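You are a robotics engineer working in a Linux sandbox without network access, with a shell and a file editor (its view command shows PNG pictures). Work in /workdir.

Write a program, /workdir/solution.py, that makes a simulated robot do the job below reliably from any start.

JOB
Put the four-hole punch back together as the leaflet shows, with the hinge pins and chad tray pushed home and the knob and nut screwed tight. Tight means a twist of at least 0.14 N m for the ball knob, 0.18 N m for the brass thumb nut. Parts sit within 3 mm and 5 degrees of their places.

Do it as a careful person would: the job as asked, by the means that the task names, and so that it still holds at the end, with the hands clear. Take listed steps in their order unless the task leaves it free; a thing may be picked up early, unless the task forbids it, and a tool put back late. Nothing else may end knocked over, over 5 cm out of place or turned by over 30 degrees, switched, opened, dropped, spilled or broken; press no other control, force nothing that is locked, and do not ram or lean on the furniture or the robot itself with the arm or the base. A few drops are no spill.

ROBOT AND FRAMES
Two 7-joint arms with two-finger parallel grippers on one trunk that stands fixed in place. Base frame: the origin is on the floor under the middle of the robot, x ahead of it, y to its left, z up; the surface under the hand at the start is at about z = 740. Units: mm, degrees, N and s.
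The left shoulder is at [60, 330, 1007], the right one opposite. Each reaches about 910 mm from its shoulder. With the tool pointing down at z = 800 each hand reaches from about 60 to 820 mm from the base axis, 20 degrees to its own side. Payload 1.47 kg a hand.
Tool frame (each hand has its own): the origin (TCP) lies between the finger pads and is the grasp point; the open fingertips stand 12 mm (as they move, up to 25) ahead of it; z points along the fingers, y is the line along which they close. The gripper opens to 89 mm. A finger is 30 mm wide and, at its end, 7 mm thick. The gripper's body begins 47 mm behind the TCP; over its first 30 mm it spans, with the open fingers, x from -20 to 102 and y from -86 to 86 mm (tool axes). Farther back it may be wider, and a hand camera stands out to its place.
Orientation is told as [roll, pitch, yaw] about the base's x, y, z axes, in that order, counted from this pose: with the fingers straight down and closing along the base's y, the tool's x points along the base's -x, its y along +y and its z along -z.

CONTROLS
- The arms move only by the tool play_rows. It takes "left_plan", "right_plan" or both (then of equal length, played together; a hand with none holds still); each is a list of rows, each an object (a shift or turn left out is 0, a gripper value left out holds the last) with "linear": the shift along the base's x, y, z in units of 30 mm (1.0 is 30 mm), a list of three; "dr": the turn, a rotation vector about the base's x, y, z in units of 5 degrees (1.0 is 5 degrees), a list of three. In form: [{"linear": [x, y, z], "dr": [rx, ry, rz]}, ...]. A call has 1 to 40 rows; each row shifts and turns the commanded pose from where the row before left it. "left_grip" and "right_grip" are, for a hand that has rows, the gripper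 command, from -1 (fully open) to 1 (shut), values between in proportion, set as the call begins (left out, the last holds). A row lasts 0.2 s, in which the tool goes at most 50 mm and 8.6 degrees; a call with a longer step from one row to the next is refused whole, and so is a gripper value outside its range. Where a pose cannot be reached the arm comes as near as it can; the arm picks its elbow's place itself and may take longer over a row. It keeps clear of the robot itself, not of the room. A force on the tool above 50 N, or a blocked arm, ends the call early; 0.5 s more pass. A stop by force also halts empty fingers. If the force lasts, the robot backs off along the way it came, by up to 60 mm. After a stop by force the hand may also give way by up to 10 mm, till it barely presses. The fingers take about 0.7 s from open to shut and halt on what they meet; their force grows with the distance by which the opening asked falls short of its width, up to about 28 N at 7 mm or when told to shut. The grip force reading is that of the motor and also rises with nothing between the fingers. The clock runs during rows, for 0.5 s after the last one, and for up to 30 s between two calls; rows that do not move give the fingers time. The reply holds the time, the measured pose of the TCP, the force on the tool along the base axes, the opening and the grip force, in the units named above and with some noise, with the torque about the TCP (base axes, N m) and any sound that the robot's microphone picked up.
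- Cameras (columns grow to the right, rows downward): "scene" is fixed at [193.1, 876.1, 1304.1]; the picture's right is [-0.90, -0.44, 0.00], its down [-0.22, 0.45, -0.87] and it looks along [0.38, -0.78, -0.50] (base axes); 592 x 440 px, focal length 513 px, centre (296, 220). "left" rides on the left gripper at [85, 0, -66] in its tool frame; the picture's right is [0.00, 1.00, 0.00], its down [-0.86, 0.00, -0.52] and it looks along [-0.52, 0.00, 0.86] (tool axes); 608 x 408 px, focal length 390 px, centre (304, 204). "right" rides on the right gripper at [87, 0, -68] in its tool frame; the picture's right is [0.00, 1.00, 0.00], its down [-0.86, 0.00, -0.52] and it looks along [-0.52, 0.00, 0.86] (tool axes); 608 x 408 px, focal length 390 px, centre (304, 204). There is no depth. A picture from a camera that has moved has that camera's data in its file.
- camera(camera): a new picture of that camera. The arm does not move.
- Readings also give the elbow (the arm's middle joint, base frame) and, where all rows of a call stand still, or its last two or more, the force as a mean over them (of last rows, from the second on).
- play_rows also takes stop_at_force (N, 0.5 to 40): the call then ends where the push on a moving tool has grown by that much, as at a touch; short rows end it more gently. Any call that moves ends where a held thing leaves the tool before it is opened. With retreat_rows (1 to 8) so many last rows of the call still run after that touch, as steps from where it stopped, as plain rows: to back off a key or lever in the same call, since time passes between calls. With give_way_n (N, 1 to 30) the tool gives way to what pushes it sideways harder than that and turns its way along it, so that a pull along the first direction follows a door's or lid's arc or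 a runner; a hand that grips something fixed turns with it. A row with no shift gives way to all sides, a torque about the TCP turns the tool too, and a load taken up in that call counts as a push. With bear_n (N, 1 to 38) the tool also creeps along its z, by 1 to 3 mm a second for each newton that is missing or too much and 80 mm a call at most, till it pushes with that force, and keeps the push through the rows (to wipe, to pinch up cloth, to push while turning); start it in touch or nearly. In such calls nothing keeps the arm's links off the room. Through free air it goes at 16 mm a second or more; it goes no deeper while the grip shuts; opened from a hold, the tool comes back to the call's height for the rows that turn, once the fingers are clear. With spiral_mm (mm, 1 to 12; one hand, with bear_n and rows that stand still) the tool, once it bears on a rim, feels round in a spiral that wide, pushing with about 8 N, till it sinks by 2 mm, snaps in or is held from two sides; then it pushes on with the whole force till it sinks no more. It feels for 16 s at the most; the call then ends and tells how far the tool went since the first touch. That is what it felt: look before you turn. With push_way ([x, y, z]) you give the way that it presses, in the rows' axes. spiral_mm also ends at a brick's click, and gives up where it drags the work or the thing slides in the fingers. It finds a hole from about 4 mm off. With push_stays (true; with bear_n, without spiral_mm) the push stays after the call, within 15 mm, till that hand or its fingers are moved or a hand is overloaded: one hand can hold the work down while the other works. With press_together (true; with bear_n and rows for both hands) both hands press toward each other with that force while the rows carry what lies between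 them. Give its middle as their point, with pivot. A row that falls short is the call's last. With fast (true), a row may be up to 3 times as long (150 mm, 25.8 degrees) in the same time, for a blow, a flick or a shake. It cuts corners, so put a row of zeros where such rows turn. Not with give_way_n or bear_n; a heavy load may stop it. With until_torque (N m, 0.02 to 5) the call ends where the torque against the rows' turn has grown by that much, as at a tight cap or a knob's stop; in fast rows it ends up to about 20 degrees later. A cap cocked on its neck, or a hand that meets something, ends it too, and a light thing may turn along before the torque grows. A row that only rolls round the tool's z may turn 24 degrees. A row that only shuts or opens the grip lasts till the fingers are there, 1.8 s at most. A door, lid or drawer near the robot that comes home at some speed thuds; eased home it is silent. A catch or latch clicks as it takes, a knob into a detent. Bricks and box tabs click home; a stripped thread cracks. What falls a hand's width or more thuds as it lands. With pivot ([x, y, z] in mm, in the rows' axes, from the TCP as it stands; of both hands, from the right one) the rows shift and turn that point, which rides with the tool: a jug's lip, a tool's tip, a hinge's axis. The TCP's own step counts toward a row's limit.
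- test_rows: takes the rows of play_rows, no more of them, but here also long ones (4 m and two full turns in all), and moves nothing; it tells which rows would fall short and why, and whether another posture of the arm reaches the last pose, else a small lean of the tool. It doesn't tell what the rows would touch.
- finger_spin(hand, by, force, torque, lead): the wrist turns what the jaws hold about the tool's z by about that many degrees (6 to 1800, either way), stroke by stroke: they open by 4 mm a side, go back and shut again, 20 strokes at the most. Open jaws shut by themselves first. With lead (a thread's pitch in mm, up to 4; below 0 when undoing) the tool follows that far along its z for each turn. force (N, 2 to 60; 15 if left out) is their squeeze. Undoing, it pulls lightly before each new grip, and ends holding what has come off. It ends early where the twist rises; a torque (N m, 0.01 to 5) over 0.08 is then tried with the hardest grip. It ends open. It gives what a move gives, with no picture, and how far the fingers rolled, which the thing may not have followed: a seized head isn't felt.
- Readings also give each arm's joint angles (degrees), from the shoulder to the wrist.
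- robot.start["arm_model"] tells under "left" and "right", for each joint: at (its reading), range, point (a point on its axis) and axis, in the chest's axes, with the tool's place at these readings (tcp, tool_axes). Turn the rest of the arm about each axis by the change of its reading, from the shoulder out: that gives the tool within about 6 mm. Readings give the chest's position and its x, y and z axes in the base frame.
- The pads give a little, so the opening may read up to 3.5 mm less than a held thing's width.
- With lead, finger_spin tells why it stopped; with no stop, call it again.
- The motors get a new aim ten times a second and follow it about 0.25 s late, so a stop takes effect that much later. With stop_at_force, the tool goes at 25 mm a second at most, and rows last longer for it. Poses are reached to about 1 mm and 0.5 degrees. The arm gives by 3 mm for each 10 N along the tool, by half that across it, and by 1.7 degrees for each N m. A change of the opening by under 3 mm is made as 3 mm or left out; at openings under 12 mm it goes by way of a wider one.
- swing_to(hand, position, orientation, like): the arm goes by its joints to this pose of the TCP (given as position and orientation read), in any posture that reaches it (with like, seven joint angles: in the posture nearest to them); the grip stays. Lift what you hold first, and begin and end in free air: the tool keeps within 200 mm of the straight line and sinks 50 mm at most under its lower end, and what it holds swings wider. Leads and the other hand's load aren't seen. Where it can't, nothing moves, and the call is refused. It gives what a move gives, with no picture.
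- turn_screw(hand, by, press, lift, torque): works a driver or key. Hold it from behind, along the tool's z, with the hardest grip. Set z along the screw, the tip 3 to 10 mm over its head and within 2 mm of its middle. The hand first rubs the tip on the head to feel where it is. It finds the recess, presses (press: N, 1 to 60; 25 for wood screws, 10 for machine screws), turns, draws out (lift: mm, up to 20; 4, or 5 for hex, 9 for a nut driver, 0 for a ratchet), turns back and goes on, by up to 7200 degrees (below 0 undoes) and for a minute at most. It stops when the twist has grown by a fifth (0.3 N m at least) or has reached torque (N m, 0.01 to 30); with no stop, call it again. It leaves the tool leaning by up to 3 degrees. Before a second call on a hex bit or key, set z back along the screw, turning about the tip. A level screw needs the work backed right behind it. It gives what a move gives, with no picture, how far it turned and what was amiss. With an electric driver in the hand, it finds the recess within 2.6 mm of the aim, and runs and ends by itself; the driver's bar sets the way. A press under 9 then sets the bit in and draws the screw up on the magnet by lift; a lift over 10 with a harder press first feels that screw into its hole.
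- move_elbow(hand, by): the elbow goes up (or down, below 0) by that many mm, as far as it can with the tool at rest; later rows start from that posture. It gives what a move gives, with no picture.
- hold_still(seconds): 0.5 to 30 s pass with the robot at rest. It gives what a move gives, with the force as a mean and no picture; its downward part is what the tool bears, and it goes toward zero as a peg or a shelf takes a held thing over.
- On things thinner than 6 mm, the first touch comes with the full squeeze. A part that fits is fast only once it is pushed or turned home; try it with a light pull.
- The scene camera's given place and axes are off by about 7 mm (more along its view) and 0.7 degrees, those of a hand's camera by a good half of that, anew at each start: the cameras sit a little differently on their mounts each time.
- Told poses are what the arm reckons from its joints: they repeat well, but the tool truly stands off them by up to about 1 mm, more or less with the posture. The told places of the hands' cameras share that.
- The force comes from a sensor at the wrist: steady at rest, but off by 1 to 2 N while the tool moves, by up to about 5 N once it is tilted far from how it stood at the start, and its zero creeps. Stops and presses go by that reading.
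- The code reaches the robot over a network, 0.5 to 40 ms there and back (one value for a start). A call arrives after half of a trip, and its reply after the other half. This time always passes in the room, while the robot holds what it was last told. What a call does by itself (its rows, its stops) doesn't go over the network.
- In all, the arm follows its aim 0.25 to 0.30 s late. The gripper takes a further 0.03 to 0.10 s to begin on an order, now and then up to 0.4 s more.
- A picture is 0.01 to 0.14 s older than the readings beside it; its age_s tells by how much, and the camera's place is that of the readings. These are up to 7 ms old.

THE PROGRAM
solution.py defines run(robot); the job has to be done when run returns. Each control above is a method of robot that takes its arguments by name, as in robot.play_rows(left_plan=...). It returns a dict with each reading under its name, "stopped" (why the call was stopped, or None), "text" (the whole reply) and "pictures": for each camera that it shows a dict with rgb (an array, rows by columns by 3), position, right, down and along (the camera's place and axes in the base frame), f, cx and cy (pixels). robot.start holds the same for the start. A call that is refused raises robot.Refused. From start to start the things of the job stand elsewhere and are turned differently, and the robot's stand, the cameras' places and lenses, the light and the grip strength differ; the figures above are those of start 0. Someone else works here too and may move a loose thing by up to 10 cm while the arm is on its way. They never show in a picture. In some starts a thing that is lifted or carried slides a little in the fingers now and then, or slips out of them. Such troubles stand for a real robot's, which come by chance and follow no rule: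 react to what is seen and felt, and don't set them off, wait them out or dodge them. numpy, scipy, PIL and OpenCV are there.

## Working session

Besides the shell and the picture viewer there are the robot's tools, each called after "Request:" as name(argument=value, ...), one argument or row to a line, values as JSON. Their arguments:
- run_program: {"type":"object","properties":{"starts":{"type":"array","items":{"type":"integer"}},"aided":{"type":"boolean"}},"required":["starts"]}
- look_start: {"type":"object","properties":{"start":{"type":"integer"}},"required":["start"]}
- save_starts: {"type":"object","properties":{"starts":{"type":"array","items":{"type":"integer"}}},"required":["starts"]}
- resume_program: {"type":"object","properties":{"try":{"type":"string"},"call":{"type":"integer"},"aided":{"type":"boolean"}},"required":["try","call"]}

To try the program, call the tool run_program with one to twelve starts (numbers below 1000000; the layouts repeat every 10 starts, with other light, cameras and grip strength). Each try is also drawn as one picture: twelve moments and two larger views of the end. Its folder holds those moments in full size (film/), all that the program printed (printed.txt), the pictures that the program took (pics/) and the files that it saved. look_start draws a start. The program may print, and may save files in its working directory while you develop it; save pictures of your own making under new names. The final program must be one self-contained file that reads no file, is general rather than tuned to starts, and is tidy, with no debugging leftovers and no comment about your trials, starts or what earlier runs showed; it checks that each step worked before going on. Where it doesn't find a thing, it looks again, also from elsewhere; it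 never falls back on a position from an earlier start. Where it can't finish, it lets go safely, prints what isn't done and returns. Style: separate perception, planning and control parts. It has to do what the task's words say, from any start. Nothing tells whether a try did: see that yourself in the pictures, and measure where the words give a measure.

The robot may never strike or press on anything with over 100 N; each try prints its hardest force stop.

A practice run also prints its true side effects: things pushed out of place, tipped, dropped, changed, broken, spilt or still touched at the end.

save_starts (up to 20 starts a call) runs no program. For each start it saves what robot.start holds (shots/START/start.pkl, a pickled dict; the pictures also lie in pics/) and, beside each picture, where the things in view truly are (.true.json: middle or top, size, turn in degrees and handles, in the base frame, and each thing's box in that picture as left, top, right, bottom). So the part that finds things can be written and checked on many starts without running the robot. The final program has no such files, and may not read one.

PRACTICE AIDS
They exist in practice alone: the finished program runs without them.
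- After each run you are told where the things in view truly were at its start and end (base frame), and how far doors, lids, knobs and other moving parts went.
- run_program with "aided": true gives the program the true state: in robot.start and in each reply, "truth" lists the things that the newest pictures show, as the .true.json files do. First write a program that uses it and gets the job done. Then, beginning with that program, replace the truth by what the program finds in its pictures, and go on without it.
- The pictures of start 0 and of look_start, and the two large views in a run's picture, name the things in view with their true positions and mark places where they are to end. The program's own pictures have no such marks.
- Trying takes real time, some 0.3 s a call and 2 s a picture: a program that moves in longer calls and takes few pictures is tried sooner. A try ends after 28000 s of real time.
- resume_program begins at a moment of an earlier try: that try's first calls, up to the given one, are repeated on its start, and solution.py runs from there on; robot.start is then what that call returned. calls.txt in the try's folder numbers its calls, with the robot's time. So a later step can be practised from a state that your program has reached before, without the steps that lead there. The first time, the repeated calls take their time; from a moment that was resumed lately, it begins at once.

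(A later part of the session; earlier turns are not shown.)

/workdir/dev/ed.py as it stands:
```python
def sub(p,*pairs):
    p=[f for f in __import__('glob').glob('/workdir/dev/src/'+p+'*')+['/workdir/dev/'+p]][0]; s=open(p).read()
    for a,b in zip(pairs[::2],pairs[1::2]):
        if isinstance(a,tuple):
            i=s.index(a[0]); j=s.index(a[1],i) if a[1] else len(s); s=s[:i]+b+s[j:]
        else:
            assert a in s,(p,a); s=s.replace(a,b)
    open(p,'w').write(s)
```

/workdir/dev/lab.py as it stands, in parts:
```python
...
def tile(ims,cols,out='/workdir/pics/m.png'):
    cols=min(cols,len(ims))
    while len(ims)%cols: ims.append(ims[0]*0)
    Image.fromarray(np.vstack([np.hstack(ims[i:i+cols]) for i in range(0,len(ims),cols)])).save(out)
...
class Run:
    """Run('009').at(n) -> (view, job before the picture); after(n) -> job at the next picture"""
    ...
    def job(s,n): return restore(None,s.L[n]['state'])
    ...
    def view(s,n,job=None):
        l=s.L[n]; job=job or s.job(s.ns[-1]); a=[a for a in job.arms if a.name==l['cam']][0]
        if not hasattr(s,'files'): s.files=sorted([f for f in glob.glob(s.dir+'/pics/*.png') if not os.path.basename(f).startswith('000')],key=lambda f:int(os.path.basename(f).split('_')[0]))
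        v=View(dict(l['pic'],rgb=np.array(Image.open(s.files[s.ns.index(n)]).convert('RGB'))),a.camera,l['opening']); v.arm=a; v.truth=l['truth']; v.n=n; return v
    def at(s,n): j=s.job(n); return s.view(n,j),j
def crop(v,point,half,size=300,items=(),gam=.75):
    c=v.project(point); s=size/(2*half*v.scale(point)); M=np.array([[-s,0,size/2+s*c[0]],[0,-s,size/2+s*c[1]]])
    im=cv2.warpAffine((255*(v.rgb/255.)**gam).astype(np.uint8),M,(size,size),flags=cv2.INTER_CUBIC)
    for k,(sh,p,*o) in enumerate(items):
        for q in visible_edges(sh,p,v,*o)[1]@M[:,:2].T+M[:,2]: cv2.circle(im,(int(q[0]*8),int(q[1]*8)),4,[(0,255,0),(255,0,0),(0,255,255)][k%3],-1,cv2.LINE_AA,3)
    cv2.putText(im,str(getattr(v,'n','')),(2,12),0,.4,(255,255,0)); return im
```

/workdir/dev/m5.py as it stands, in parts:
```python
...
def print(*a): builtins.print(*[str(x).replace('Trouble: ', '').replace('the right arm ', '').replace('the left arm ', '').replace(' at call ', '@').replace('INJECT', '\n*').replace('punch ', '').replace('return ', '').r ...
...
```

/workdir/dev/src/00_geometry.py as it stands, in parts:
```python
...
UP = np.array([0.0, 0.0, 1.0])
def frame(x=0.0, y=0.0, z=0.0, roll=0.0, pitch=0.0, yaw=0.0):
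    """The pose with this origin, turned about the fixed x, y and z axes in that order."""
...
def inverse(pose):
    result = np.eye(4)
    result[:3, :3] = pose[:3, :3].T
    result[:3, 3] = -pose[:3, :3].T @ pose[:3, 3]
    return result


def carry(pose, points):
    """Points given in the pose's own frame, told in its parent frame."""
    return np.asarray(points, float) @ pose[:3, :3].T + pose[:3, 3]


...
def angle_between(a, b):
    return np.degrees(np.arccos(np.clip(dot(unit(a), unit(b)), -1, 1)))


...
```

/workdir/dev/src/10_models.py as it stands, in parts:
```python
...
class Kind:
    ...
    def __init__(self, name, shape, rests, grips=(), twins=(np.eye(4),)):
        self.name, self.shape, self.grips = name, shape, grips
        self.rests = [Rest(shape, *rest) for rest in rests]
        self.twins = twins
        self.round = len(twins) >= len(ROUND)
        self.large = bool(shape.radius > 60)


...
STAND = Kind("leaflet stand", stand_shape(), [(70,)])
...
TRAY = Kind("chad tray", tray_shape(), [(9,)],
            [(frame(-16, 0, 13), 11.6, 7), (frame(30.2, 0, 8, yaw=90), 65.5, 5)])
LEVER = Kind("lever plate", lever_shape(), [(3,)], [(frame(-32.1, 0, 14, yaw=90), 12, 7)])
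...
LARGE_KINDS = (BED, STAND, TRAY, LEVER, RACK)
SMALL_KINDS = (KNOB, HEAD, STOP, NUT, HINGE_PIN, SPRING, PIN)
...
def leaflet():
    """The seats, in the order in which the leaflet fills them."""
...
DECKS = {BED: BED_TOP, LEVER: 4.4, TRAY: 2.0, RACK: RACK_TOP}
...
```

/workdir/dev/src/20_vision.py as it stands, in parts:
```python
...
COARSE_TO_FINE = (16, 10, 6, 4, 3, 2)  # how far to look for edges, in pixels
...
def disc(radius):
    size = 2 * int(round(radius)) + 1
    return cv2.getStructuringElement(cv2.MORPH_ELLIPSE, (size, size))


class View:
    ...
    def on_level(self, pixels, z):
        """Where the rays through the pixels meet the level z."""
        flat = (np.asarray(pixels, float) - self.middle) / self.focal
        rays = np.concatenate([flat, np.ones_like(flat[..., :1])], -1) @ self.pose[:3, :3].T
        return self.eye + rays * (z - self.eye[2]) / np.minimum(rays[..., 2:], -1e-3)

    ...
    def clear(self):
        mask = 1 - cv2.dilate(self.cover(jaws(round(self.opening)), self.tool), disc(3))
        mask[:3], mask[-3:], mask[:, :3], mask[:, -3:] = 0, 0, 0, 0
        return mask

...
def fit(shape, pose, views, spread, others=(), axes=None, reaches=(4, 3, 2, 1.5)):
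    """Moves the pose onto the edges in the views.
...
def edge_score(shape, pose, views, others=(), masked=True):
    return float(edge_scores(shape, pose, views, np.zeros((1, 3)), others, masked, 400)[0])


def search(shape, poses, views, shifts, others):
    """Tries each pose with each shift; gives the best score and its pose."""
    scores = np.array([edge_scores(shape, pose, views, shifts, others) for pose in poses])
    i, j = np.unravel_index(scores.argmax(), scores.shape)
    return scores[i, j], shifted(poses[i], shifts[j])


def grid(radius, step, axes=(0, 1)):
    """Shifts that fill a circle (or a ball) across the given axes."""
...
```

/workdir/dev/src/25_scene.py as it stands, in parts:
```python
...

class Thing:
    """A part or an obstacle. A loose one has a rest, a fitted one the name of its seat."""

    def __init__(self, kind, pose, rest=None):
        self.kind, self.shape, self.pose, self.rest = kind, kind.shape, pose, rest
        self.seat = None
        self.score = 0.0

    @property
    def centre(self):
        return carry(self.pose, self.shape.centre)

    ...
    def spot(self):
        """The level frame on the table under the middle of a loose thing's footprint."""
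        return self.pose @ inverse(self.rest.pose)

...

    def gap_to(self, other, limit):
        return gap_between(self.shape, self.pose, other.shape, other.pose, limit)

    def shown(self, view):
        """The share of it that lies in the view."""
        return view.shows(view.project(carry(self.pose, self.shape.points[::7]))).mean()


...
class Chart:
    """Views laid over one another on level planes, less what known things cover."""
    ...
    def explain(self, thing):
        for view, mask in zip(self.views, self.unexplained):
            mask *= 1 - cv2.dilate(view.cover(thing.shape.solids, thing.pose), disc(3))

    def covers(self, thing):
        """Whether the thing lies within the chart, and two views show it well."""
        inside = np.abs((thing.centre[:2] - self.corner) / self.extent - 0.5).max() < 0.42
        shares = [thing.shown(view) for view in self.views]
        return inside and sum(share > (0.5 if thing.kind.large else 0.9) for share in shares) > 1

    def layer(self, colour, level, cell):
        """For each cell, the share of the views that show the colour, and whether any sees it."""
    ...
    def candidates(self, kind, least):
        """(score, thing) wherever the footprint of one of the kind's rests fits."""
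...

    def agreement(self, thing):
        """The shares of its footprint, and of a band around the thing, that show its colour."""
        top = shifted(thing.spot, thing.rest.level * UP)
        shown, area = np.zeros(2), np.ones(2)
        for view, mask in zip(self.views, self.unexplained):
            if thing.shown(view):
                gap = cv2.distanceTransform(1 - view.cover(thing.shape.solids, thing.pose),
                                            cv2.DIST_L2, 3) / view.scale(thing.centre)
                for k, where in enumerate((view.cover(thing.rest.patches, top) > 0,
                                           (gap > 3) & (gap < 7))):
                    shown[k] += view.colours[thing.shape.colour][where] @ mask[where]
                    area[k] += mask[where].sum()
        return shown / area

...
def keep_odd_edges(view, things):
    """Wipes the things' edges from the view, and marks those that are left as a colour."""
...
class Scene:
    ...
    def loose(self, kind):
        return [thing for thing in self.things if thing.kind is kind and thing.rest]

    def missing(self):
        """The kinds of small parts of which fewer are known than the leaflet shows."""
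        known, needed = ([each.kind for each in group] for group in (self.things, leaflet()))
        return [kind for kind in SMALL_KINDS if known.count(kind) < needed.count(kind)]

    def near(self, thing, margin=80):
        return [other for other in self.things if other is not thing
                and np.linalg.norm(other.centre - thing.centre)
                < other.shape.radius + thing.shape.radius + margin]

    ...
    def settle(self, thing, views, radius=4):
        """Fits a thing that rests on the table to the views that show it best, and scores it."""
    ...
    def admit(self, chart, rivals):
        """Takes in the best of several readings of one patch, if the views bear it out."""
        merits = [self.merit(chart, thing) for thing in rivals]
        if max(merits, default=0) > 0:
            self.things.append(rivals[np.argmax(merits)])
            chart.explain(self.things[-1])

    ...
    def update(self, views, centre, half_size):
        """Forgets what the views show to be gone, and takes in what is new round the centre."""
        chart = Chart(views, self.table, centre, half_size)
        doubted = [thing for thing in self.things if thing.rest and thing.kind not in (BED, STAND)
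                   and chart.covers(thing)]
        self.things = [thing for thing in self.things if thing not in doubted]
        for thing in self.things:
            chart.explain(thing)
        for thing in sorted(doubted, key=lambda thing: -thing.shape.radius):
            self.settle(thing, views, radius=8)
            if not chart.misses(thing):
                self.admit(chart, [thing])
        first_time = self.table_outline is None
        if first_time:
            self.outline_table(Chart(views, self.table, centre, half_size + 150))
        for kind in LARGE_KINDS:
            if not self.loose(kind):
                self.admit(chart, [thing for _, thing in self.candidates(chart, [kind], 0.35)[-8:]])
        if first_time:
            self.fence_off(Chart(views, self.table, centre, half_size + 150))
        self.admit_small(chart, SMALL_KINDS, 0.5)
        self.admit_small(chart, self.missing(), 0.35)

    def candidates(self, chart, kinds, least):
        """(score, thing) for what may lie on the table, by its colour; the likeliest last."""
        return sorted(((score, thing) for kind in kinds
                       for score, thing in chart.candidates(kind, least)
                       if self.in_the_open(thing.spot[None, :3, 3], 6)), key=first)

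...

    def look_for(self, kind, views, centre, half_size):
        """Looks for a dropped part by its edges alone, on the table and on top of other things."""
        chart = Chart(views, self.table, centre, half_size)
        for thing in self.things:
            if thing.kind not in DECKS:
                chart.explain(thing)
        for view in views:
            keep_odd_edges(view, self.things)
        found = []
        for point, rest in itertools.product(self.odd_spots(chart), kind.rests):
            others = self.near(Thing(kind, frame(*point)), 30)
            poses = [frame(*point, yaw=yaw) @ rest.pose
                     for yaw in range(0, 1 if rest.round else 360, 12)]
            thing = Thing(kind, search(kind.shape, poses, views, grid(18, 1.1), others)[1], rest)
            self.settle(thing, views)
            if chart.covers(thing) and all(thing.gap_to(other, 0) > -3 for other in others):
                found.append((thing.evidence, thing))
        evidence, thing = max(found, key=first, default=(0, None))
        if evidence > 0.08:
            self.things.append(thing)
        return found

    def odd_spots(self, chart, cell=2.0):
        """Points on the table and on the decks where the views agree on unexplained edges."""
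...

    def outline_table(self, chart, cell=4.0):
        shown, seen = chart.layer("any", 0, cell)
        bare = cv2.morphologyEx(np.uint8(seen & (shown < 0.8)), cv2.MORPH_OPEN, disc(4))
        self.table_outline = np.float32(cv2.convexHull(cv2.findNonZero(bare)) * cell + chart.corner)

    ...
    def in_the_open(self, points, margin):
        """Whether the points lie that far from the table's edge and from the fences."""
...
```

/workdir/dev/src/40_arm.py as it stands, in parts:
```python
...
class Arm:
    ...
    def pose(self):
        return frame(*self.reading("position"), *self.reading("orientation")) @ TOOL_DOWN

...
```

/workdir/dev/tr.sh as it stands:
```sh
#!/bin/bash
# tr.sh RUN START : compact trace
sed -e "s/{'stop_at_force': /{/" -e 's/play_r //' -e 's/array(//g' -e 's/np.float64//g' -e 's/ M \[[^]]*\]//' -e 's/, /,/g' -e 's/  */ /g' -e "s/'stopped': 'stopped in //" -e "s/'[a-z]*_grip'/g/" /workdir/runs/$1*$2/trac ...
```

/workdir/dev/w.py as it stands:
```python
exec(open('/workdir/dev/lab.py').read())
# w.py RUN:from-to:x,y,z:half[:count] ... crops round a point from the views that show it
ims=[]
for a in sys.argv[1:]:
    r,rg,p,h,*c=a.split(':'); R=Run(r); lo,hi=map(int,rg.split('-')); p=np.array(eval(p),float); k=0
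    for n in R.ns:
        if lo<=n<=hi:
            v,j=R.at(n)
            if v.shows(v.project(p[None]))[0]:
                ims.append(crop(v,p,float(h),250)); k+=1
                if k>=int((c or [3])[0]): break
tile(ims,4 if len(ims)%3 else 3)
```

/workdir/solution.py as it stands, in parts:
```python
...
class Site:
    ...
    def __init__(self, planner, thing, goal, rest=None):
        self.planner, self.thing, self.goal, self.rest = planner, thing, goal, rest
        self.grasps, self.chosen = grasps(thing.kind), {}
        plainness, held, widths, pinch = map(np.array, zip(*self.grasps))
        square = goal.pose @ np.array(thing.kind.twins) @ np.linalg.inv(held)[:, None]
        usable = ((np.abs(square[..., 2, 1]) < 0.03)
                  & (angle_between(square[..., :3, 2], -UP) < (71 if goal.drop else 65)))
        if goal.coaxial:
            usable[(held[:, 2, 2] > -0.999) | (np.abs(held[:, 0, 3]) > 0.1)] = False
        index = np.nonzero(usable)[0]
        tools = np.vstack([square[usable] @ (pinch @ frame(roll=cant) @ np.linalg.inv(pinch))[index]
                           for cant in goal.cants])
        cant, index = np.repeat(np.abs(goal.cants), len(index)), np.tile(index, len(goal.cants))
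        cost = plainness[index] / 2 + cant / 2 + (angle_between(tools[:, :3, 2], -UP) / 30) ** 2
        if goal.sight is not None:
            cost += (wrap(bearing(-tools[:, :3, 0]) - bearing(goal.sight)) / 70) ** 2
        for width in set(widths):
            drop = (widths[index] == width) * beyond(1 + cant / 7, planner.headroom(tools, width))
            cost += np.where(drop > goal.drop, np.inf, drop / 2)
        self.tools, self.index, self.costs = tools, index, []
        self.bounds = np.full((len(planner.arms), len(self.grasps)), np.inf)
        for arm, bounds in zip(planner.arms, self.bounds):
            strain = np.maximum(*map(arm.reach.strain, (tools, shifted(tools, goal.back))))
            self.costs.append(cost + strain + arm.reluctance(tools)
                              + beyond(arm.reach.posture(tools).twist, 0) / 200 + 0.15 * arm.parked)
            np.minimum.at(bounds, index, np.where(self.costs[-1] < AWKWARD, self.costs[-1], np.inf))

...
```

```bash
cd /workdir/dev; cat > tt.sh <<'EOF'
# tt.sh RUN START FROM TO [width]
bash /workdir/dev/tr.sh $1 $2 | awk -v a=$3 -v b=$4 -F'[][]' '$2+0>=a && $2+0<=b' | cut -c1-${5:-150}
EOF
sh tt.sh 030 85 829 842;  python w.py 030_start85:492-499:444,172,748:40:2 030_start85:527-527:444,172,748:40 030_start85:777-784:520,174,800:60 030_start85:815-815:520,174,800:60 030_start85:830-840:520,174,810:50:2 030_start85:1150-1160:566,202,778:60:1 030_start85:1565-1600:477,290,767:60:1 030_start85:1749-1790:350,134,750:200:1
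```

```text
[829] 1429.4 l 4 [515.6,172.7,880.6] [-0.1,0.1,-0.8] F [-0.8,-0.5,4.2] w 13.9 24.1 j [-103,-16,121,-175] el 1280.8 
[830] held [ 0.08 -0.1 -0.19] [-0.07 0.1 -0. ] 0.47
[830] refit [-0.46 -0.22 -0.31 0. 0. 0.01] 0.61
[830] insert [514.97 173.26 832.63] [-0.14 -0.01 -0.48]
[831] 1430.7 l 2 [518.0,172.9,879.7] [-0.3,-0.2,-0.7] F [-0.1,-0.1,12.3] w 13.5 23.6 j [-104,-17,121,-176] el 1280.1 
[832] 1432.6 l 40 {6} [521.1,172.9,875.4] [-0.5,-0.8,-0.6] F [0.2,-0.2,0.5] w 13.5 23.5 j [-105,-17,122,-176] el 1279.1 {row 7 (left hand): touch'}
[833] 1433.6 l 2 [519.6,172.9,878.3] [-0.5,-0.9,-0.7] F [0.1,-0.4,0.0] w 13.5 23.7 j [-105,-16,122,-175] el 1281.0 
[834] 1438.8 l 40 {6} [517.0,173.0,850.2] [-0.4,-0.5,-0.7] F [-0.7,-0.2,0.8] w 13.5 24.4 j [-112,-17,123,-176] el 1276.9 {row 23 (left hand): touch'}
[835] 1439.7 l 2 [513.3,173.5,853.2] [-0.4,-0.5,-0.7] F [0.1,-0.2,0.0] w 13.5 24.2 j [-111,-16,124,-175] el 1279.0 
[836] 1442.2 l 24 {6} [512.8,173.5,844.5] [-0.1,-0.2,-0.6] F [-0.5,-0.4,0.7] w 13.5 24.0 j [-112,-18,124,-176] el 1276.0 {row 10 (left hand): touch'}
[837] 1443.8 l 5 [514.7,173.6,879.5] [-0.1,-0.2,-0.6] F [0.1,-0.2,-0.1] w 13.5 23.6 j [-109,-14,122,-172] el 1285.2 
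[839] 1445.5 l 5 [514.9,173.3,879.0] [0.0,-0.2,-0.6] F [0.0,-0.4,0.1] w 13.5 24.1 j [-108,-14,122,-172] el 1284.0 
[840] held [ 23.76 -0.26 -11.71] [ 0.07 33.73 -0.02] 0.41
[840] refit [ 0.13 -0.11 0.07 0. 0. 0.01] 0.6
[840] insert [507.84 173.46 826.08] [ -0.08 -33.74 -0.33]
[841] 1447.5 l 6 [506.2,172.8,867.1] [-0.1,-33.8,-0.6] F [-1.5,-1.8,3.2] w 13.5 23.8 j [-100,1,145,-96] el 1299.9 
[842] 1451.4 l 39 {6} [505.9,173.0,846.6] [0.0,-33.8,-0.6] F [-1.9,-2.4,4.0] w 13.5 24.3 j [-103,-7,144,-89] el 1295.1 {row 17 (left hand): touch'}
```

View /workdir/pics/m.png

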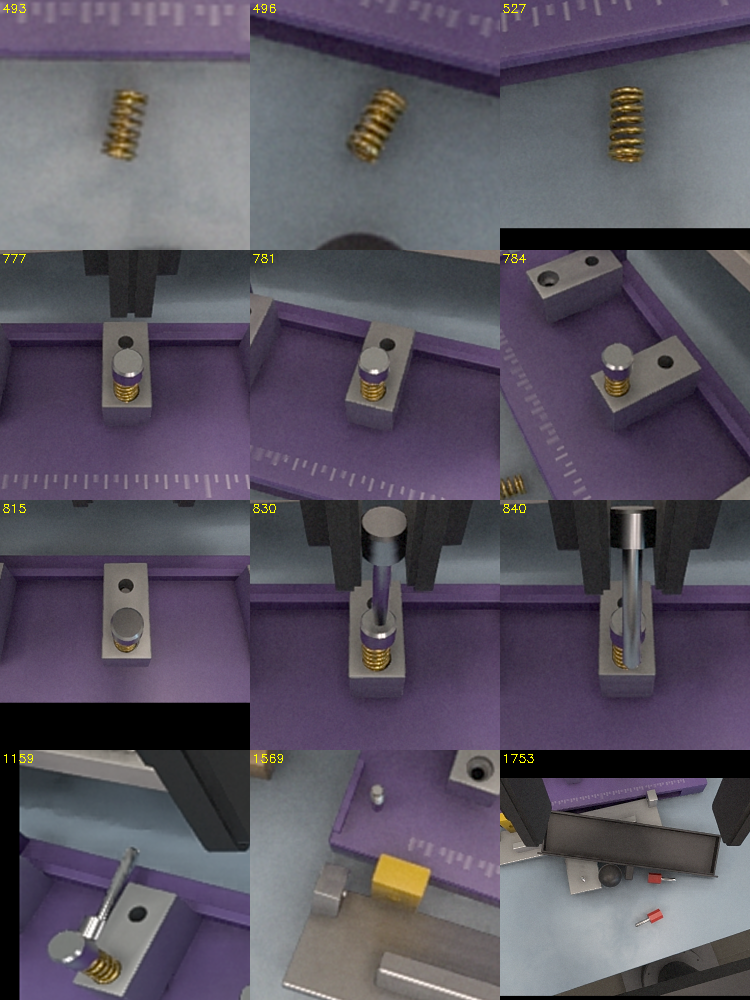

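```bash
cd /workdir/dev; cat > /tmp/t.py <<'EOF'
exec(open('/workdir/dev/lab.py').read())
R=Run('030_start85'); last=None
for n in R.ns:
    for u in R.L[n]['truth'] or []:
        if u['name']=='punch bed' and (last is None or np.abs(np.array(u['centre'])-last).max()>0.9): last=np.array(u['centre']); print(n,u['centre'],u['yaw'])
EOF
python /tmp/t.py; sh tt.sh 030 85 1180 1335 | grep -E "pick|confirm|missed|touch|TROUBLE|stopover|look_for"; sh tt.sh 030 85 1238 1245
```

```text
6 [520.0, 134.0, 794.0] -91.0
1569 [530.0, 136.0, 794.0] -94.0
[1185] look_for punch pin 4s [(-0.13,[405.0,170.0,766.0],0),(-0.14,[473.0,41.0,773.0],1),(-0.14,[474.0,48.0,773.0],1)]
[1194] look_for punch pin 5s [(-0.13,[534.0,205.0,773.0],1),(-0.13,[540.0,204.0,792.0],0),(-0.14,[480.0,8.0,773.0],1)]
[1203] look_for punch pin 3s [(-0.08,[356.0,416.0,747.0],1),(-0.13,[356.0,405.0,766.0],0),(-0.15,[473.0,219.0,773.0],1)]
[1212] look_for punch pin 4s []
[1221] look_for punch pin 3s [(-0.06,[500.0,695.0,747.0],1),(-0.06,[553.0,714.0,747.0],1),(-0.07,[575.0,719.0,766.0],0)]
[1230] look_for punch pin 4s [(0.17,[347.0,768.0,747.0],1),(-0.01,[397.0,741.0,747.0],1),(-0.05,[344.0,739.0,747.0],1)]
[1234] pick punch pin [347.31 767.97 747.18] left 13.5 [ -0. 53.7 -88.55] [ -0. -30. 29.7] [ 8. 0. 55.16]
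[1238] confirms punch pin [-0.04 -0.02 -0.33 0.61 0. -0.07] 0.37 True
[1244] TROUBLE
[1257] look_for punch pin 3s [(0.04,[237.0,829.0,747.0],1),(0.04,[237.0,828.0,747.0],1),(0.03,[239.0,883.0,747.0],1)]
[1266] look_for punch pin 4s [(-0.09,[556.0,205.0,773.0],1),(-0.1,[609.0,153.0,747.0],1),(-0.12,[477.0,214.0,773.0],1)]
[1275] look_for punch pin 4s [(-0.13,[404.0,170.0,766.0],0),(-0.15,[473.0,34.0,773.0],1),(-0.16,[535.0,208.0,792.0],0)]
[1279] pick punch pin [343.65 806.88 747.18] left 13.2 [ -0. 53.7 -86.65] [ -0. -30. 29.7] [ 8. 0. 55.16]
[1283] confirms punch pin [-0.87 -0.11 -7.87 0.74 0. -0.08] 0.29 True
[1288] TROUBLE
[1303] look_for punch pin 5s [(0.13,[391.0,772.0,747.0],1),(0.13,[346.0,769.0,747.0],1),(0.03,[283.0,809.0,747.0],1)]
[1312] look_for punch pin 4s [(-0.06,[610.0,175.0,747.0],1),(-0.08,[556.0,205.0,773.0],1),(-0.13,[422.0,157.0,747.0],1)]
[1321] look_for punch pin 4s [(-0.09,[612.0,106.0,747.0],1),(-0.13,[405.0,169.0,766.0],0),(-0.14,[475.0,108.0,773.0],1)]
[1325] pick punch pin [391.48 771.75 747.18] left 13.0 [ 0. 53.7 -88.87] [ -0. -30. 29.7] [ 8. 0. 55.16]
[1329] confirms punch pin [ 0.13 -0.23 1.21 0.98 0. -0.11] 0.37 True
[1238] confirms punch pin [-0.04 -0.02 -0.33 0.61 0. -0.07] 0.37 True
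[1239] 2066.8 move_e l 0 {'hand': 'left','by': 79.79} [352.0,618.6,825.6] [0.3,53.8,-88.5] F [1.2,2.5,1.0] w 29.7 0.1 j [-32,31,142,-11] el 1232.0 {'l
[1241] 2069.4 l 10 [346.3,743.2,801.1] [-0.2,53.8,-89.5] F [1.1,2.4,1.0] w 29.7 0.1 j [-40,37,133,-15] el 1209.0 
[1242] 2071.4 l 7 {5} [347.1,743.2,770.6] [-0.1,53.8,-89.4] F [1.2,2.7,1.1] w 29.7 0.0 j [-40,43,132,-10] el 1187.0 
[1243] 2072.4 l 1 {g: 1.0} [347.0,743.2,770.8] [-0.1,53.8,-89.4] F [1.1,2.6,1.2] w 17.2 23.9 j [-40,43,132,-10] el 1187.0 
[1244] 2073.4 l 1 {g: 0.33} [347.0,743.2,770.8] [-0.1,53.8,-89.4] F [1.3,2.6,1.1] w 30.0 0.2 j [-40,43,132,-10] el 1187.0 
[1244] TROUBLE
[1244] ===== recover 1244
[1245] 2074.9 l 5 [347.3,743.0,800.4] [-0.1,53.8,-89.4] F [1.1,2.6,1.1] w 30.0 0.1 j [-41,38,133,-15] el 1208.0 
```

```bash
cd /workdir/dev; python w.py 030_start85:1222-1230:347,768,747:120:2 030_start85:1238-1238:347,768,747:90 030_start85:1355-1370:406,196,763:190:1 030_start87:829-860:427,-153,766:190:2; sh tt.sh 030 85 1540 1566 | grep -E "F \[" | awk '{print}' | cut -c1-110 | head -14
```

```text
[1542] 2644.3 l 8 [419.0,168.4,967.2] [0.0,0.1,29.8] F [0.2,0.0,0.4] w 88.8 0.1 j [-119,17,132,-117] el 1300.1
[1545] 2647.0 l 10 [496.5,144.9,972.7] [0.2,5.1,90.2] F [0.1,0.0,0.5] w 88.8 0.0 j [-117,1,117,-71] el 1299.9 
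[1547] 2666.7 l 1 {g: 0.29} [496.5,145.0,972.7] [0.2,5.1,90.1] F [0.1,-0.1,0.4] w 31.7 0.1 j [-117,1,117,-71] 
[1549] 2671.1 l 14 [531.4,292.4,901.0] [-0.1,-0.3,-1.0] F [0.2,-0.1,0.6] w 31.7 0.1 j [-73,40,120,-144] el 123
[1551] 2671.9 l 1 {g: 0.29} [531.4,292.3,901.0] [-0.1,-0.3,-0.9] F [0.3,0.0,0.5] w 31.7 0.1 j [-73,40,120,-144
[1552] 2673.2 move_e l 0 {'hand': 'left','by': 52.77} [531.2,292.0,900.9] [0.0,-0.1,-1.0] F [0.2,-0.4,0.7] w 3
[1554] 2676.1 l 11 [301.8,24.4,829.2] [0.2,-0.1,-40.4] F [0.2,-0.1,0.7] w 31.7 0.0 j [-48,9,144,-157] el 1297.
[1557] 2677.8 l 5 [264.7,57.4,804.0] [0.2,-0.1,-40.8] F [0.2,0.0,0.7] w 31.7 0.2 j [-60,16,154,-147] el 1294.2
[1558] 2679.6 l 6 {5} [264.8,58.0,773.8] [-0.2,0.1,-40.9] F [0.3,0.0,0.6] w 31.7 0.1 j [-38,7,155,-156] el 129
[1559] 2680.6 l 1 {g: 1.0} [264.9,57.9,773.8] [-0.2,0.1,-40.9] F [0.4,0.1,0.8] w 24.1 24.2 j [-38,7,155,-156] 
[1560] 2681.7 l 3 [264.4,57.9,798.8] [-0.2,0.1,-40.9] F [0.2,-0.1,0.2] w 24.1 23.8 j [-58,14,154,-149] el 1295
[1562] 2686.3 l 19 [478.0,294.0,848.3] [0.2,0.0,-1.0] F [0.1,-0.4,0.1] w 24.1 23.6 j [-81,28,135,-148] el 1264
[1563] 2687.4 l 3 {g: 0.28} [491.2,294.2,848.1] [0.2,0.0,-0.9] F [0.2,-0.1,0.6] w 32.0 0.1 j [-77,29,132,-148]
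[1564] 2688.6 l 3 [491.1,294.3,848.1] [0.2,0.0,-0.9] F [0.3,-0.1,0.5] w 32.0 0.1 j [-77,29,132,-148] el 1261.0
```

View /workdir/pics/m.png

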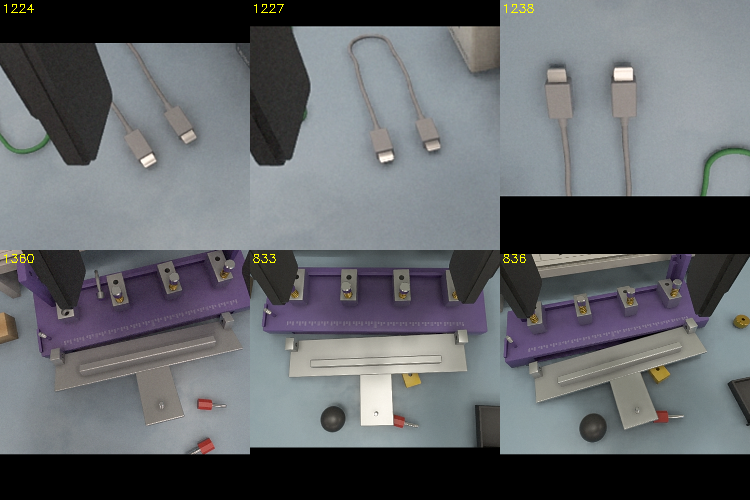

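```bash
cd /workdir/dev; cat > ff.py <<'EOF'
import re,sys,glob,numpy as np
for d in sorted(glob.glob(f'/workdir/runs/{sys.argv[1]}*')):
    for l in open(d+'/trace.txt'):
        m=re.search(r'F (\[.*?\])',l)
        if m and np.linalg.norm(eval(m[1]))>float(sys.argv[2]): print(d[-7:],l.split()[0],m[1])
EOF
python ff.py 030 9; sh tt.sh 030 85 854 1160 | grep -E "refit|held|TROUB|insert"
```

```text
start85 [831] [-0.1, -0.1, 12.3]
start85 [929] [-0.2, -1.3, 9.3]
start85 [1029] [-0.9, 1.7, 16.4]
start87 [1263] [-9.7, 1.8, 21.3]
[854] held [ 12.91 -0.09 -15.82] [-0. 31. -0.] 0.44
[854] refit [ 0.26 0.34 -0.15 0. 0. 0.06] 0.59
[854] insert [501.21 175.01 819.57] [ -0.16 -64.74 -1.87]
[865] TROUBLE
[869] held [ 2.64 -0.11 -14.23] [ 0.02 20.48 -0.06] 0.51
[925] held [ 0.02 -0.18 0.85] [-0.01 -0. 0.01] 0.44
[928] held [ 0. -0. -0.16] [-0.02 -0.01 0.02] 0.44
[928] refit [-0.26 -0.1 0.76 0. 0. 0.13] 0.66
[928] insert [491.89 174.78 825.77] [ -0.05 -39.99 -0.54]
[944] held [-0.01 0.38 -0.31] [-0.03 0. 0.02] 0.38
[944] refit [-0.11 0.17 -0. 0. 0. -0.06] 0.65
[944] insert [491.67 174.5 825.5 ] [ -0.1 -39.99 -0.45]
[960] held [ 10.42 0.04 -14.3 ] [-0.01 24.16 0.02] 0.46
[960] refit [-0.14 -0.22 0.28 0. 0. 0.12] 0.62
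[960] insert [489.77 174.48 815.27] [ -0.22 -64.14 -0.3 ]
[971] TROUBLE
[975] held [ 1.86 -0.07 -14.06] [-0.01 21.2 0.04] 0.59
[1025] held [-0.05 0.32 0.32] [-0.03 -0.07 0.02] 0.47
[1028] held [-0.09 -0.05 -0.01] [ 0.01 -0.1 -0.01] 0.42
[1028] refit [ 0.29 -0.26 -0.83 0. 0. -0.28] 0.57
[1028] insert [496.87 162.77 824.47] [ -0.03 -29.93 29.71]
[1030] 1742.7 l 40 {6} [496.5,162.5,854.5] [0.0,-29.9,29.6] F [0.7,-0.4,2.7] w 0.0 19.4 j [-110,-4,139,-82] el 1296.0 {row 8 (left hand): the held thi
[1030] TROUBLE
[1156] TROUBLE
```

```bash
cd /workdir/dev; cat > /tmp/t.py <<'EOF'
exec(open('/workdir/dev/lab.py').read())
R=Run('030_start85'); o=[]
for n in R.ns:
    if 1015<n<1375:
        v,j=R.at(n); b=j.scene.bed
        if b.shown(v)>.6: o.append('%d:%.2f'%(n,edge_score(b.shape,b.pose,[v],j.scene.near(b))))
print(*o)
EOF
python /tmp/t.py; sh tt.sh 030 85 1028 1034
```

```text
1025:0.31 1028:0.38 1032:0.52 1036:0.51 1039:0.57 1042:0.50 1045:0.52 1048:0.66 1051:0.63 1054:0.51 1057:0.61 1060:0.50 1066:0.62 1069:0.57 1159:0.67 1162:0.61 1170:0.57 1173:0.66 1176:0.56 1179:0.54 1182:0.59 1185:0.39 1191:0.61 1194:0.55 1260:0.53 1263:0.64 1266:0.63 1269:0.51 1272:0.60 1275:0.47 1306:0.57 1309:0.67 1312:0.63 1315:0.56 1318:0.50 1321:0.36 1360:0.47 1364:0.54 1367:0.51 1373:0.50
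[1028] held [-0.09 -0.05 -0.01] [ 0.01 -0.1 -0.01] 0.42
[1028] refit [ 0.29 -0.26 -0.83 0. 0. -0.28] 0.57
[1028] insert [496.87 162.77 824.47] [ -0.03 -29.93 29.71]
[1029] 1740.7 l 2 [498.3,161.9,871.5] [-0.3,-30.6,29.9] F [-0.9,1.7,16.4] w 13.9 23.8 j [-110,-2,138,-82] el 1299.1 
[1030] 1742.7 l 40 {6} [496.5,162.5,854.5] [0.0,-29.9,29.6] F [0.7,-0.4,2.7] w 0.0 19.4 j [-110,-4,139,-82] el 1296.0 {row 8 (left hand): the held thi
[1030] TROUBLE
[1030] ===== recover 1030
[1031] 1744.1 l 4 [496.1,163.8,871.7] [-0.1,-29.9,29.7] F [0.5,-0.3,2.7] w 0.0 19.3 j [-109,-1,139,-83] el 1299.0 
[1032] shortfall return spring 3 [-1. 0.35]
[1034] 1746.9 l 10 [488.4,161.8,982.6] [-0.1,20.0,-0.2] F [0.0,0.5,-1.3] w 0.0 19.1 j [-120,-20,95,-173] el 1271.9 
```

```bash
cd /workdir/dev; sed -i 's/1015<n<1375/1360<n<1620/' /tmp/t.py; python /tmp/t.py; python - <<'EOF'
exec(open('/workdir/dev/lab.py').read())
R=Run('030_start85'); last=None
for n in R.ns:
    for u in R.L[n]['truth'] or []:
        if u['name']=='punch head' and u['centre'][1]>240 and (last is None or np.abs(np.array(u['centre'])-last).max()>1.5): last=np.array(u['centre']); print(n,u['centre'],u['yaw'])
print([u for u in R.L[1360]['truth'] if 'lever' in u['name']])
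EOF
```

```text
1364:0.54 1367:0.51 1373:0.50 1376:0.57 1379:0.54 1382:0.46 1385:0.51 1388:0.43 1394:0.55 1397:0.47 1531:0.44 1534:0.60 1537:0.51 1540:0.48 1543:0.51 1546:0.48 1569:0.20 1572:0.19 1578:0.16 1581:0.25 1584:0.21 1587:0.15 1590:0.16 1593:0.05 1605:0.16 1608:0.26 1611:0.22 1614:0.16 1617:0.16
353 [532.0, 254.0, 818.0] -91.0
356 [533.0, 254.0, 805.0] -91.0
365 [532.0, 254.0, 781.0] -91.0
1569 [548.0, 255.0, 781.0] -94.0
[{'name': 'punch lever plate', 'centre': [399.0, 153.0, 789.0], 'size': [280.0, 136.0, 23.0], 'yaw': -92.0, 'tilt': 23, 'foot_top_z': [746.0, 832.0]}]
```

```bash
cd /workdir/dev; cat > t28.py <<'EOF'
exec(open('/workdir/dev/lab.py').read())
CASES=[('028_start84',646,LEVER),('030_start85',1355,LEVER),('030_start85',1565,LEVER),('030_start87',829,LEVER),('030_start85',1749,TRAY),('030_start87',1197,TRAY),('030_start87',1240,TRAY)]
ims=[]
for r,n,kind in CASES:
    R=Run(r); ns=[k for k in R.ns if k>n][:3]; j=R.job(ns[0]); V=[R.view(k,j) for k in ns]; sc=j.scene; t0=time.time()
    tr=[u for v in V for u in v.truth if kind.name in u['name']]
    sc.things=[t for t in sc.things if t.kind is not kind]
    found=[]
    for rise in (10,40,70,100):
        ch=Chart(V,sc.table+rise,j.focus,260)
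        for t in sc.things:
            if t.kind in (STAND,): ch.explain(t)
        for s,th in sorted(ch.candidates(kind,0.15),key=first)[-4:]:
            o=[]
            th.pose=fit(kind.shape,th.pose,V,(10,10,10,8,8,8),o,reaches=(32,24,20,16,12,10,6,4,3,2))
            th.pose=fit(kind.shape,th.pose,V,(10,10,10,8,8,8),o,reaches=(5,4,3,2))
            found.append((edge_score(kind.shape,th.pose,V,sc.near(th)),rise,s,th))
    found.sort(key=first)
    print(r,n,tr and (tr[0]['centre'],tr[0]['tilt']),'%.0fs'%(time.time()-t0))
    for e,rise,s,th in found[:-4:-1]: print('   %.2f %d %.2f'%(e,rise,s),th.centre.round(),angle_between(th.pose[:3,2],UP).round())
    th=found[-1][3]; ims.append(crop(V[1],th.centre,170,250,[(th.shape,th.pose)]))
tile(ims,4)
EOF
python t28.py
```

```text
028_start84 646 ([624.0, 73.0, 830.0], 16) 3s
   0.58 70 0.70 [624.  73. 829.] 16.0
   0.58 40 0.67 [624.  73. 829.] 16.0
   0.58 100 0.64 [624.  73. 829.] 16.0
030_start85 1355 ([399.0, 153.0, 789.0], 23) 3s
   0.58 70 0.32 [400. 153. 789.] 23.0
   0.58 40 0.60 [400. 153. 789.] 23.0
   0.58 10 0.66 [400. 153. 789.] 23.0
030_start85 1565 ([408.0, 179.0, 783.0], 28) 2s
   0.63 10 0.62 [409. 179. 783.] 29.0
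   0.63 40 0.55 [409. 179. 783.] 29.0
   0.27 10 0.50 [475. 178. 744.] 30.0
030_start87 829 ([422.0, -153.0, 766.0], 4) 3s
   0.69 10 0.93 [ 422. -153.  766.] 5.0
   0.69 40 0.66 [ 422. -153.  766.] 5.0
   0.33 10 0.70 [ 497. -152.  764.] 6.0
030_start85 1749 [] 2s
   0.61 10 0.76 [379. 116. 771.] 18.0
   0.61 40 0.81 [379. 116. 771.] 18.0
   0.61 70 0.51 [379. 116. 771.] 18.0
030_start87 1197 [] 2s
   0.63 10 0.87 [ 322. -432.  753.] 0.0
   0.63 40 0.47 [ 322. -432.  753.] 0.0
   0.50 10 0.87 [ 343. -435.  753.] 5.0
030_start87 1240 [] 2s
   0.62 10 0.91 [ 328. -331.  758.] 2.0
   0.62 40 0.59 [ 328. -331.  758.] 2.0
   0.52 10 0.91 [ 348. -332.  758.] 6.0
```

View /workdir/pics/m.png

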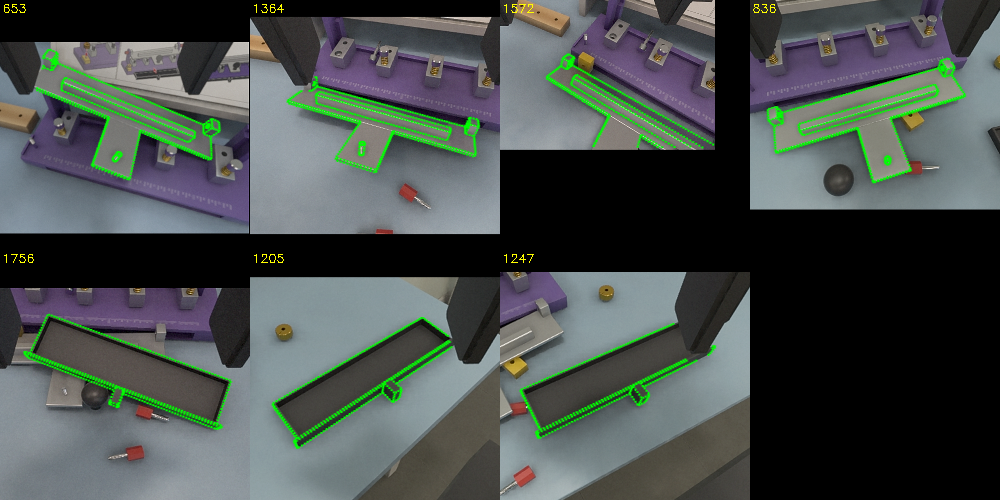

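```bash
cd /workdir/dev; cat > /tmp/e.py <<'EOF'
from ed import sub
sub('25',
('    def missing(self):','    def near('),
'''    def missing(self, kinds=SMALL_KINDS):
        """Those of the kinds of which fewer things are known than there are."""
        known, needed = ([each.kind for each in group] for group in (self.things, leaflet()))
        return [kind for kind in kinds if known.count(kind) < max(needed.count(kind), 1)]

''',
'''        for kind in LARGE_KINDS:
            if not self.loose(kind):
                self.admit(chart, [thing for _, thing in self.candidates(chart, [kind], 0.35)[-8:]])
''','''        for kind in self.missing(LARGE_KINDS):
            self.admit(chart, [thing for _, thing in self.candidates(chart, [kind], 0.35)[-8:]])
            if kind.grips and not first_time:
                self.look_for_perched(kind, views, centre, half_size + 40)
''',
('    def look_for(self','    def outline_table'),
'''    def look_for_perched(self, kind, views, centre, half_size):
        """Looks if a large part has come down aslant on other things, rather than flat."""
        flat, found = self.loose(kind), []
        self.things = [thing for thing in self.things if thing not in flat]
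        for rise in (10, 45, 80):
            chart = Chart(views, self.table + rise, centre, half_size)
            for stand in self.loose(STAND):
                chart.explain(stand)
            for _, thing in sorted(chart.candidates(kind, 0.15), key=first)[-4:]:
                self.fit_freely(thing, views, (32, 24, 20, *COARSE_TO_FINE))
                self.fit_freely(thing, views, (5, 4, 3, 2))
                found.append(thing)
        best = max(found, key=lambda thing: thing.score, default=None)
        least = max([0.1] + [thing.evidence + 0.04 for thing in flat])
        self.things += [best] if best and best.evidence > least else flat

    def fit_freely(self, thing, views, reaches):
        thing.pose = fit(thing.shape, thing.pose, views, (10, 10, 10, 8, 8, 8), reaches=reaches)
        thing.score = edge_score(thing.shape, thing.pose, views, self.near(thing, 30))

    def look_for(self, kind, views, centre, half_size):
        """Looks for a small part by its edges alone: lying flat, or else leaning on something."""
        chart = Chart(views, self.table, centre, half_size)
        for thing in self.things:
            if thing.kind not in DECKS and not thing.seat:
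                chart.explain(thing)
        for view in views:
            keep_odd_edges(view, self.things)
        for guesses, least in ((self.lying_at_odd_spots, 0.08), (self.leaning_at_odd_spots, 0.1)):
            found = [thing for thing in guesses(kind, chart) if self.possible(thing, chart)]
            best = max(found, key=lambda thing: thing.score, default=None)
            FOUND.append(found)
            if best and best.evidence > least:
                return self.things.append(best)

    def possible(self, thing, chart):
        """Whether the thing would be in sight, on or against something, and not inside it."""
        height = carry(thing.pose, thing.shape.corners)[:, 2].min() - self.table
        gap = min([height] + [thing.gap_to(other, 5) for other in self.near(thing)])
        return -3 < gap < 4 and chart.covers(thing) and self.in_the_open(thing.centre[None], 6)

    def lying_at_odd_spots(self, kind, chart):
        """The best fits of the kind's rests at odd spots, on the table and on the decks."""
        spots = chart.odd_spots([8], -8)
        for deck in self.things:
            if deck.kind in DECKS:
                level = deck.pose[2, 3] + DECKS[deck.kind] - self.table
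                spots += [(density, point) for density, point in chart.odd_spots([level + 8], -8)
                          if deck.shape.gap(carry(inverse(deck.pose), [point]), 6) < 6]
        spots = [point for _, point in sorted(spots, key=first) if self.in_the_open(point[None], 6)]
        for point, rest in itertools.product(spots[-12:], kind.rests):
            poses = [frame(*point, yaw=yaw) @ rest.pose
                     for yaw in range(0, 1 if rest.round else 360, 12)]
            thing = Thing(kind, poses[0], rest)
            thing.pose = search(kind.shape, poses, chart.views, grid(18, 1.1),
                                self.near(thing, 30))[1]
            self.settle(thing, chart.views)
            yield thing

    def leaning_at_odd_spots(self, kind, chart):
        """The best fits of the kind, turned any way, at the oddest spots."""
        turns = [frame(0, 0, 0, *angles)
                 for angles in Rotation.random(500, 0).as_euler("xyz", degrees=True)]
        spots = [point for _, point in sorted(chart.odd_spots(range(10, 65, 6)), key=first)
                 if self.in_the_open(point[None], 6)]
        shifts = grid(15, 2.4, (0, 1, 2))
        for point in spots[-4:]:
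            poses = [frame(*point) @ turn @ frame(*-kind.shape.centre) for turn in turns]
            rough = [search(kind.shape, [pose], chart.views, shifts, ()) for pose in poses]
            for _, pose in sorted(rough, key=first)[-12:]:
                thing = Thing(kind, pose)
                self.fit_freely(thing, chart.views, (4, 3, 2, 1.5))
                thing.take_nearest_rest()
                yield thing

''',
'''    def gap_to(self, other, limit):''','''    def take_nearest_rest(self):
        """Gives a tilted thing the rest that it is nearest to."""
        self.pose, self.rest = max(itertools.product(self.pose @ self.kind.twins, self.kind.rests),
                                   key=lambda pair: pair[0][2, :3] @ pair[1].pose[2, :3])

    def gap_to(self, other, limit):''',
'''    def agreement(self, thing):''','''    def odd_spots(self, levels, rise=0, cell=2.0):
        """(density, point) where the views agree on unexplained edges at one of the levels."""
        layers = np.array([cv2.GaussianBlur(self.layer("odd", level, cell)[0] ** 3, (0, 0), 8 / cell)
                           for level in levels])
        best = layers.max(0)
        return [(best[j, i], np.r_[self.corner + cell * np.array([i, j]),
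                                   self.table + levels[layers[:, j, i].argmax()] + rise])
                for j, i in np.argwhere((best > 0.12) & (best == cv2.dilate(best, disc(6))))]

    def agreement(self, thing):''',
'''class Thing:''','''FOUND = []


class Thing:''')
sub('10','self.twins = twins','self.twins = np.array(twins)')
sub('35','np.array(thing.kind.twins)','thing.kind.twins')
EOF
PYTHONPATH=. python /tmp/e.py; cat > t29.py <<'EOF'
exec(open('/workdir/dev/lab.py').read())
# t29.py RUN:n:KIND ... the survey after call n, offline
ims=[]
for a in sys.argv[1:]:
    r,n,kind=a.split(':'); n=int(n); kind=eval(kind)
    R=Run(r); import re
    ends=[int(m[1]) for m in re.finditer(r'^\[(\d+)\] update',open(R.dir+'/trace.txt').read(),re.M)]; e=min(k for k in ends if k>=n)
    ns=[k for k in R.ns if k<=e][-3:]; j=R.job(ns[0]); V=[R.view(k,j) for k in ns]; sc=j.scene; t0=time.time()
    sc.things=[t for t in sc.things if t.pose[0,3]<4000]
    point=np.mean([v.on_level(v.middle[None],sc.table)[0] for v in V],0); FOUND.clear(); before=list(sc.things)
    sc.update(V,point,220); print(a,e,'missing',[k.name for k in sc.missing()],'new',[(t.kind.name,t.centre.round(),round(t.score,2)) for t in sc.things if t not in before])
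    if kind in sc.missing():
        sc.look_for(kind,V,point,220)
        for f in FOUND: print('   ',[(round(t.evidence,2),t.centre.round().tolist(),kind.rests.index(t.rest),round(angle_between(t.spot[:3,2],UP))) for t in sorted(f,key=lambda t:-t.score)[:3]])
        for f in FOUND[-1:]:
            if f: th=max(f,key=lambda t:t.score); ims.append(crop(V[1],th.centre,50,250,[(th.shape,th.pose)]))
    print('    %.0fs'%(time.time()-t0),{(tuple(u['centre']),u['tilt']) for v in V for u in v.truth or [] if kind.name in u['name'] and u['tilt']>3})
if ims: tile(ims,4)
EOF
python t29.py 030_start85:1045:PIN 030_start85:1160:PIN 030_start85:1565:STOP 028_start82:150:HEAD 028_start82:290:HEAD 028_start84:527:PIN 030_start85:1230:PIN
```

```text
030_start85:1045:PIN 1051 missing ['punch pin'] new []
    [(-0.04, [608.0, 179.0, 747.0], 1, 0), (-0.15, [475.0, 195.0, 773.0], 1, 0), (-0.16, [595.0, 231.0, 766.0], 0, 0)]
    [(-0.03, [592.0, 204.0, 768.0], 1, 69), (-0.07, [588.0, 215.0, 779.0], 1, 17)]
    35s {((554.0, 202.0, 778.0), 99)}
030_start85:1160:PIN 1165 missing ['punch pin'] new []
    [(-0.14, [476.0, 178.0, 773.0], 1, 0), (-0.15, [489.0, 14.0, 773.0], 1, 0), (-0.15, [467.0, 119.0, 773.0], 1, 0)]
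    []
    20s {((554.0, 202.0, 778.0), 99)}
030_start85:1565:STOP 1575 missing ['ball knob', 'paper stop', 'thumb nut', 'return spring', 'punch pin'] new [('lever plate', array([409., 179., 783.]), 0.63)]
    [(-0.01, [649.0, 284.0, 760.0], 2, 0), (-0.05, [641.0, 282.0, 754.0], 1, 0), (-0.08, [477.0, 124.0, 780.0], 1, 0)]
    []
    48s set()
028_start82:150:HEAD 219 missing ['punch head'] new []
    [(-0.13, [427.0, -115.0, 761.0], 2, 0), (-0.14, [427.0, -114.0, 761.0], 3, 0), (-0.14, [429.0, -117.0, 762.0], 1, 0)]
    []
    56s {((599.0, -44.0, 762.0), 90), ((425.0, -111.0, 772.0), 155)}
028_start82:290:HEAD 294 missing ['punch head'] new []
    [(-0.26, [492.0, 48.0, 788.0], 3, 0), (-0.26, [485.0, 59.0, 801.0], 4, 0), (-0.26, [488.0, 58.0, 788.0], 2, 0)]
    [(-0.1, [431.0, -107.0, 773.0], 0, 30)]
    65s {((599.0, -44.0, 762.0), 90), ((425.0, -111.0, 772.0), 155)}
028_start84:527:PIN 537 missing [] new []
    1s {((815.0, 266.0, 749.0), 84)}
030_start85:1230:PIN 1230 missing ['punch pin'] new []
    [(0.13, [347.0, 777.0, 747.0], 1, 0), (-0.01, [397.0, 741.0, 747.0], 1, 0), (-0.04, [346.0, 739.0, 747.0], 1, 0)]
    7s {((554.0, 202.0, 778.0), 99)}
```

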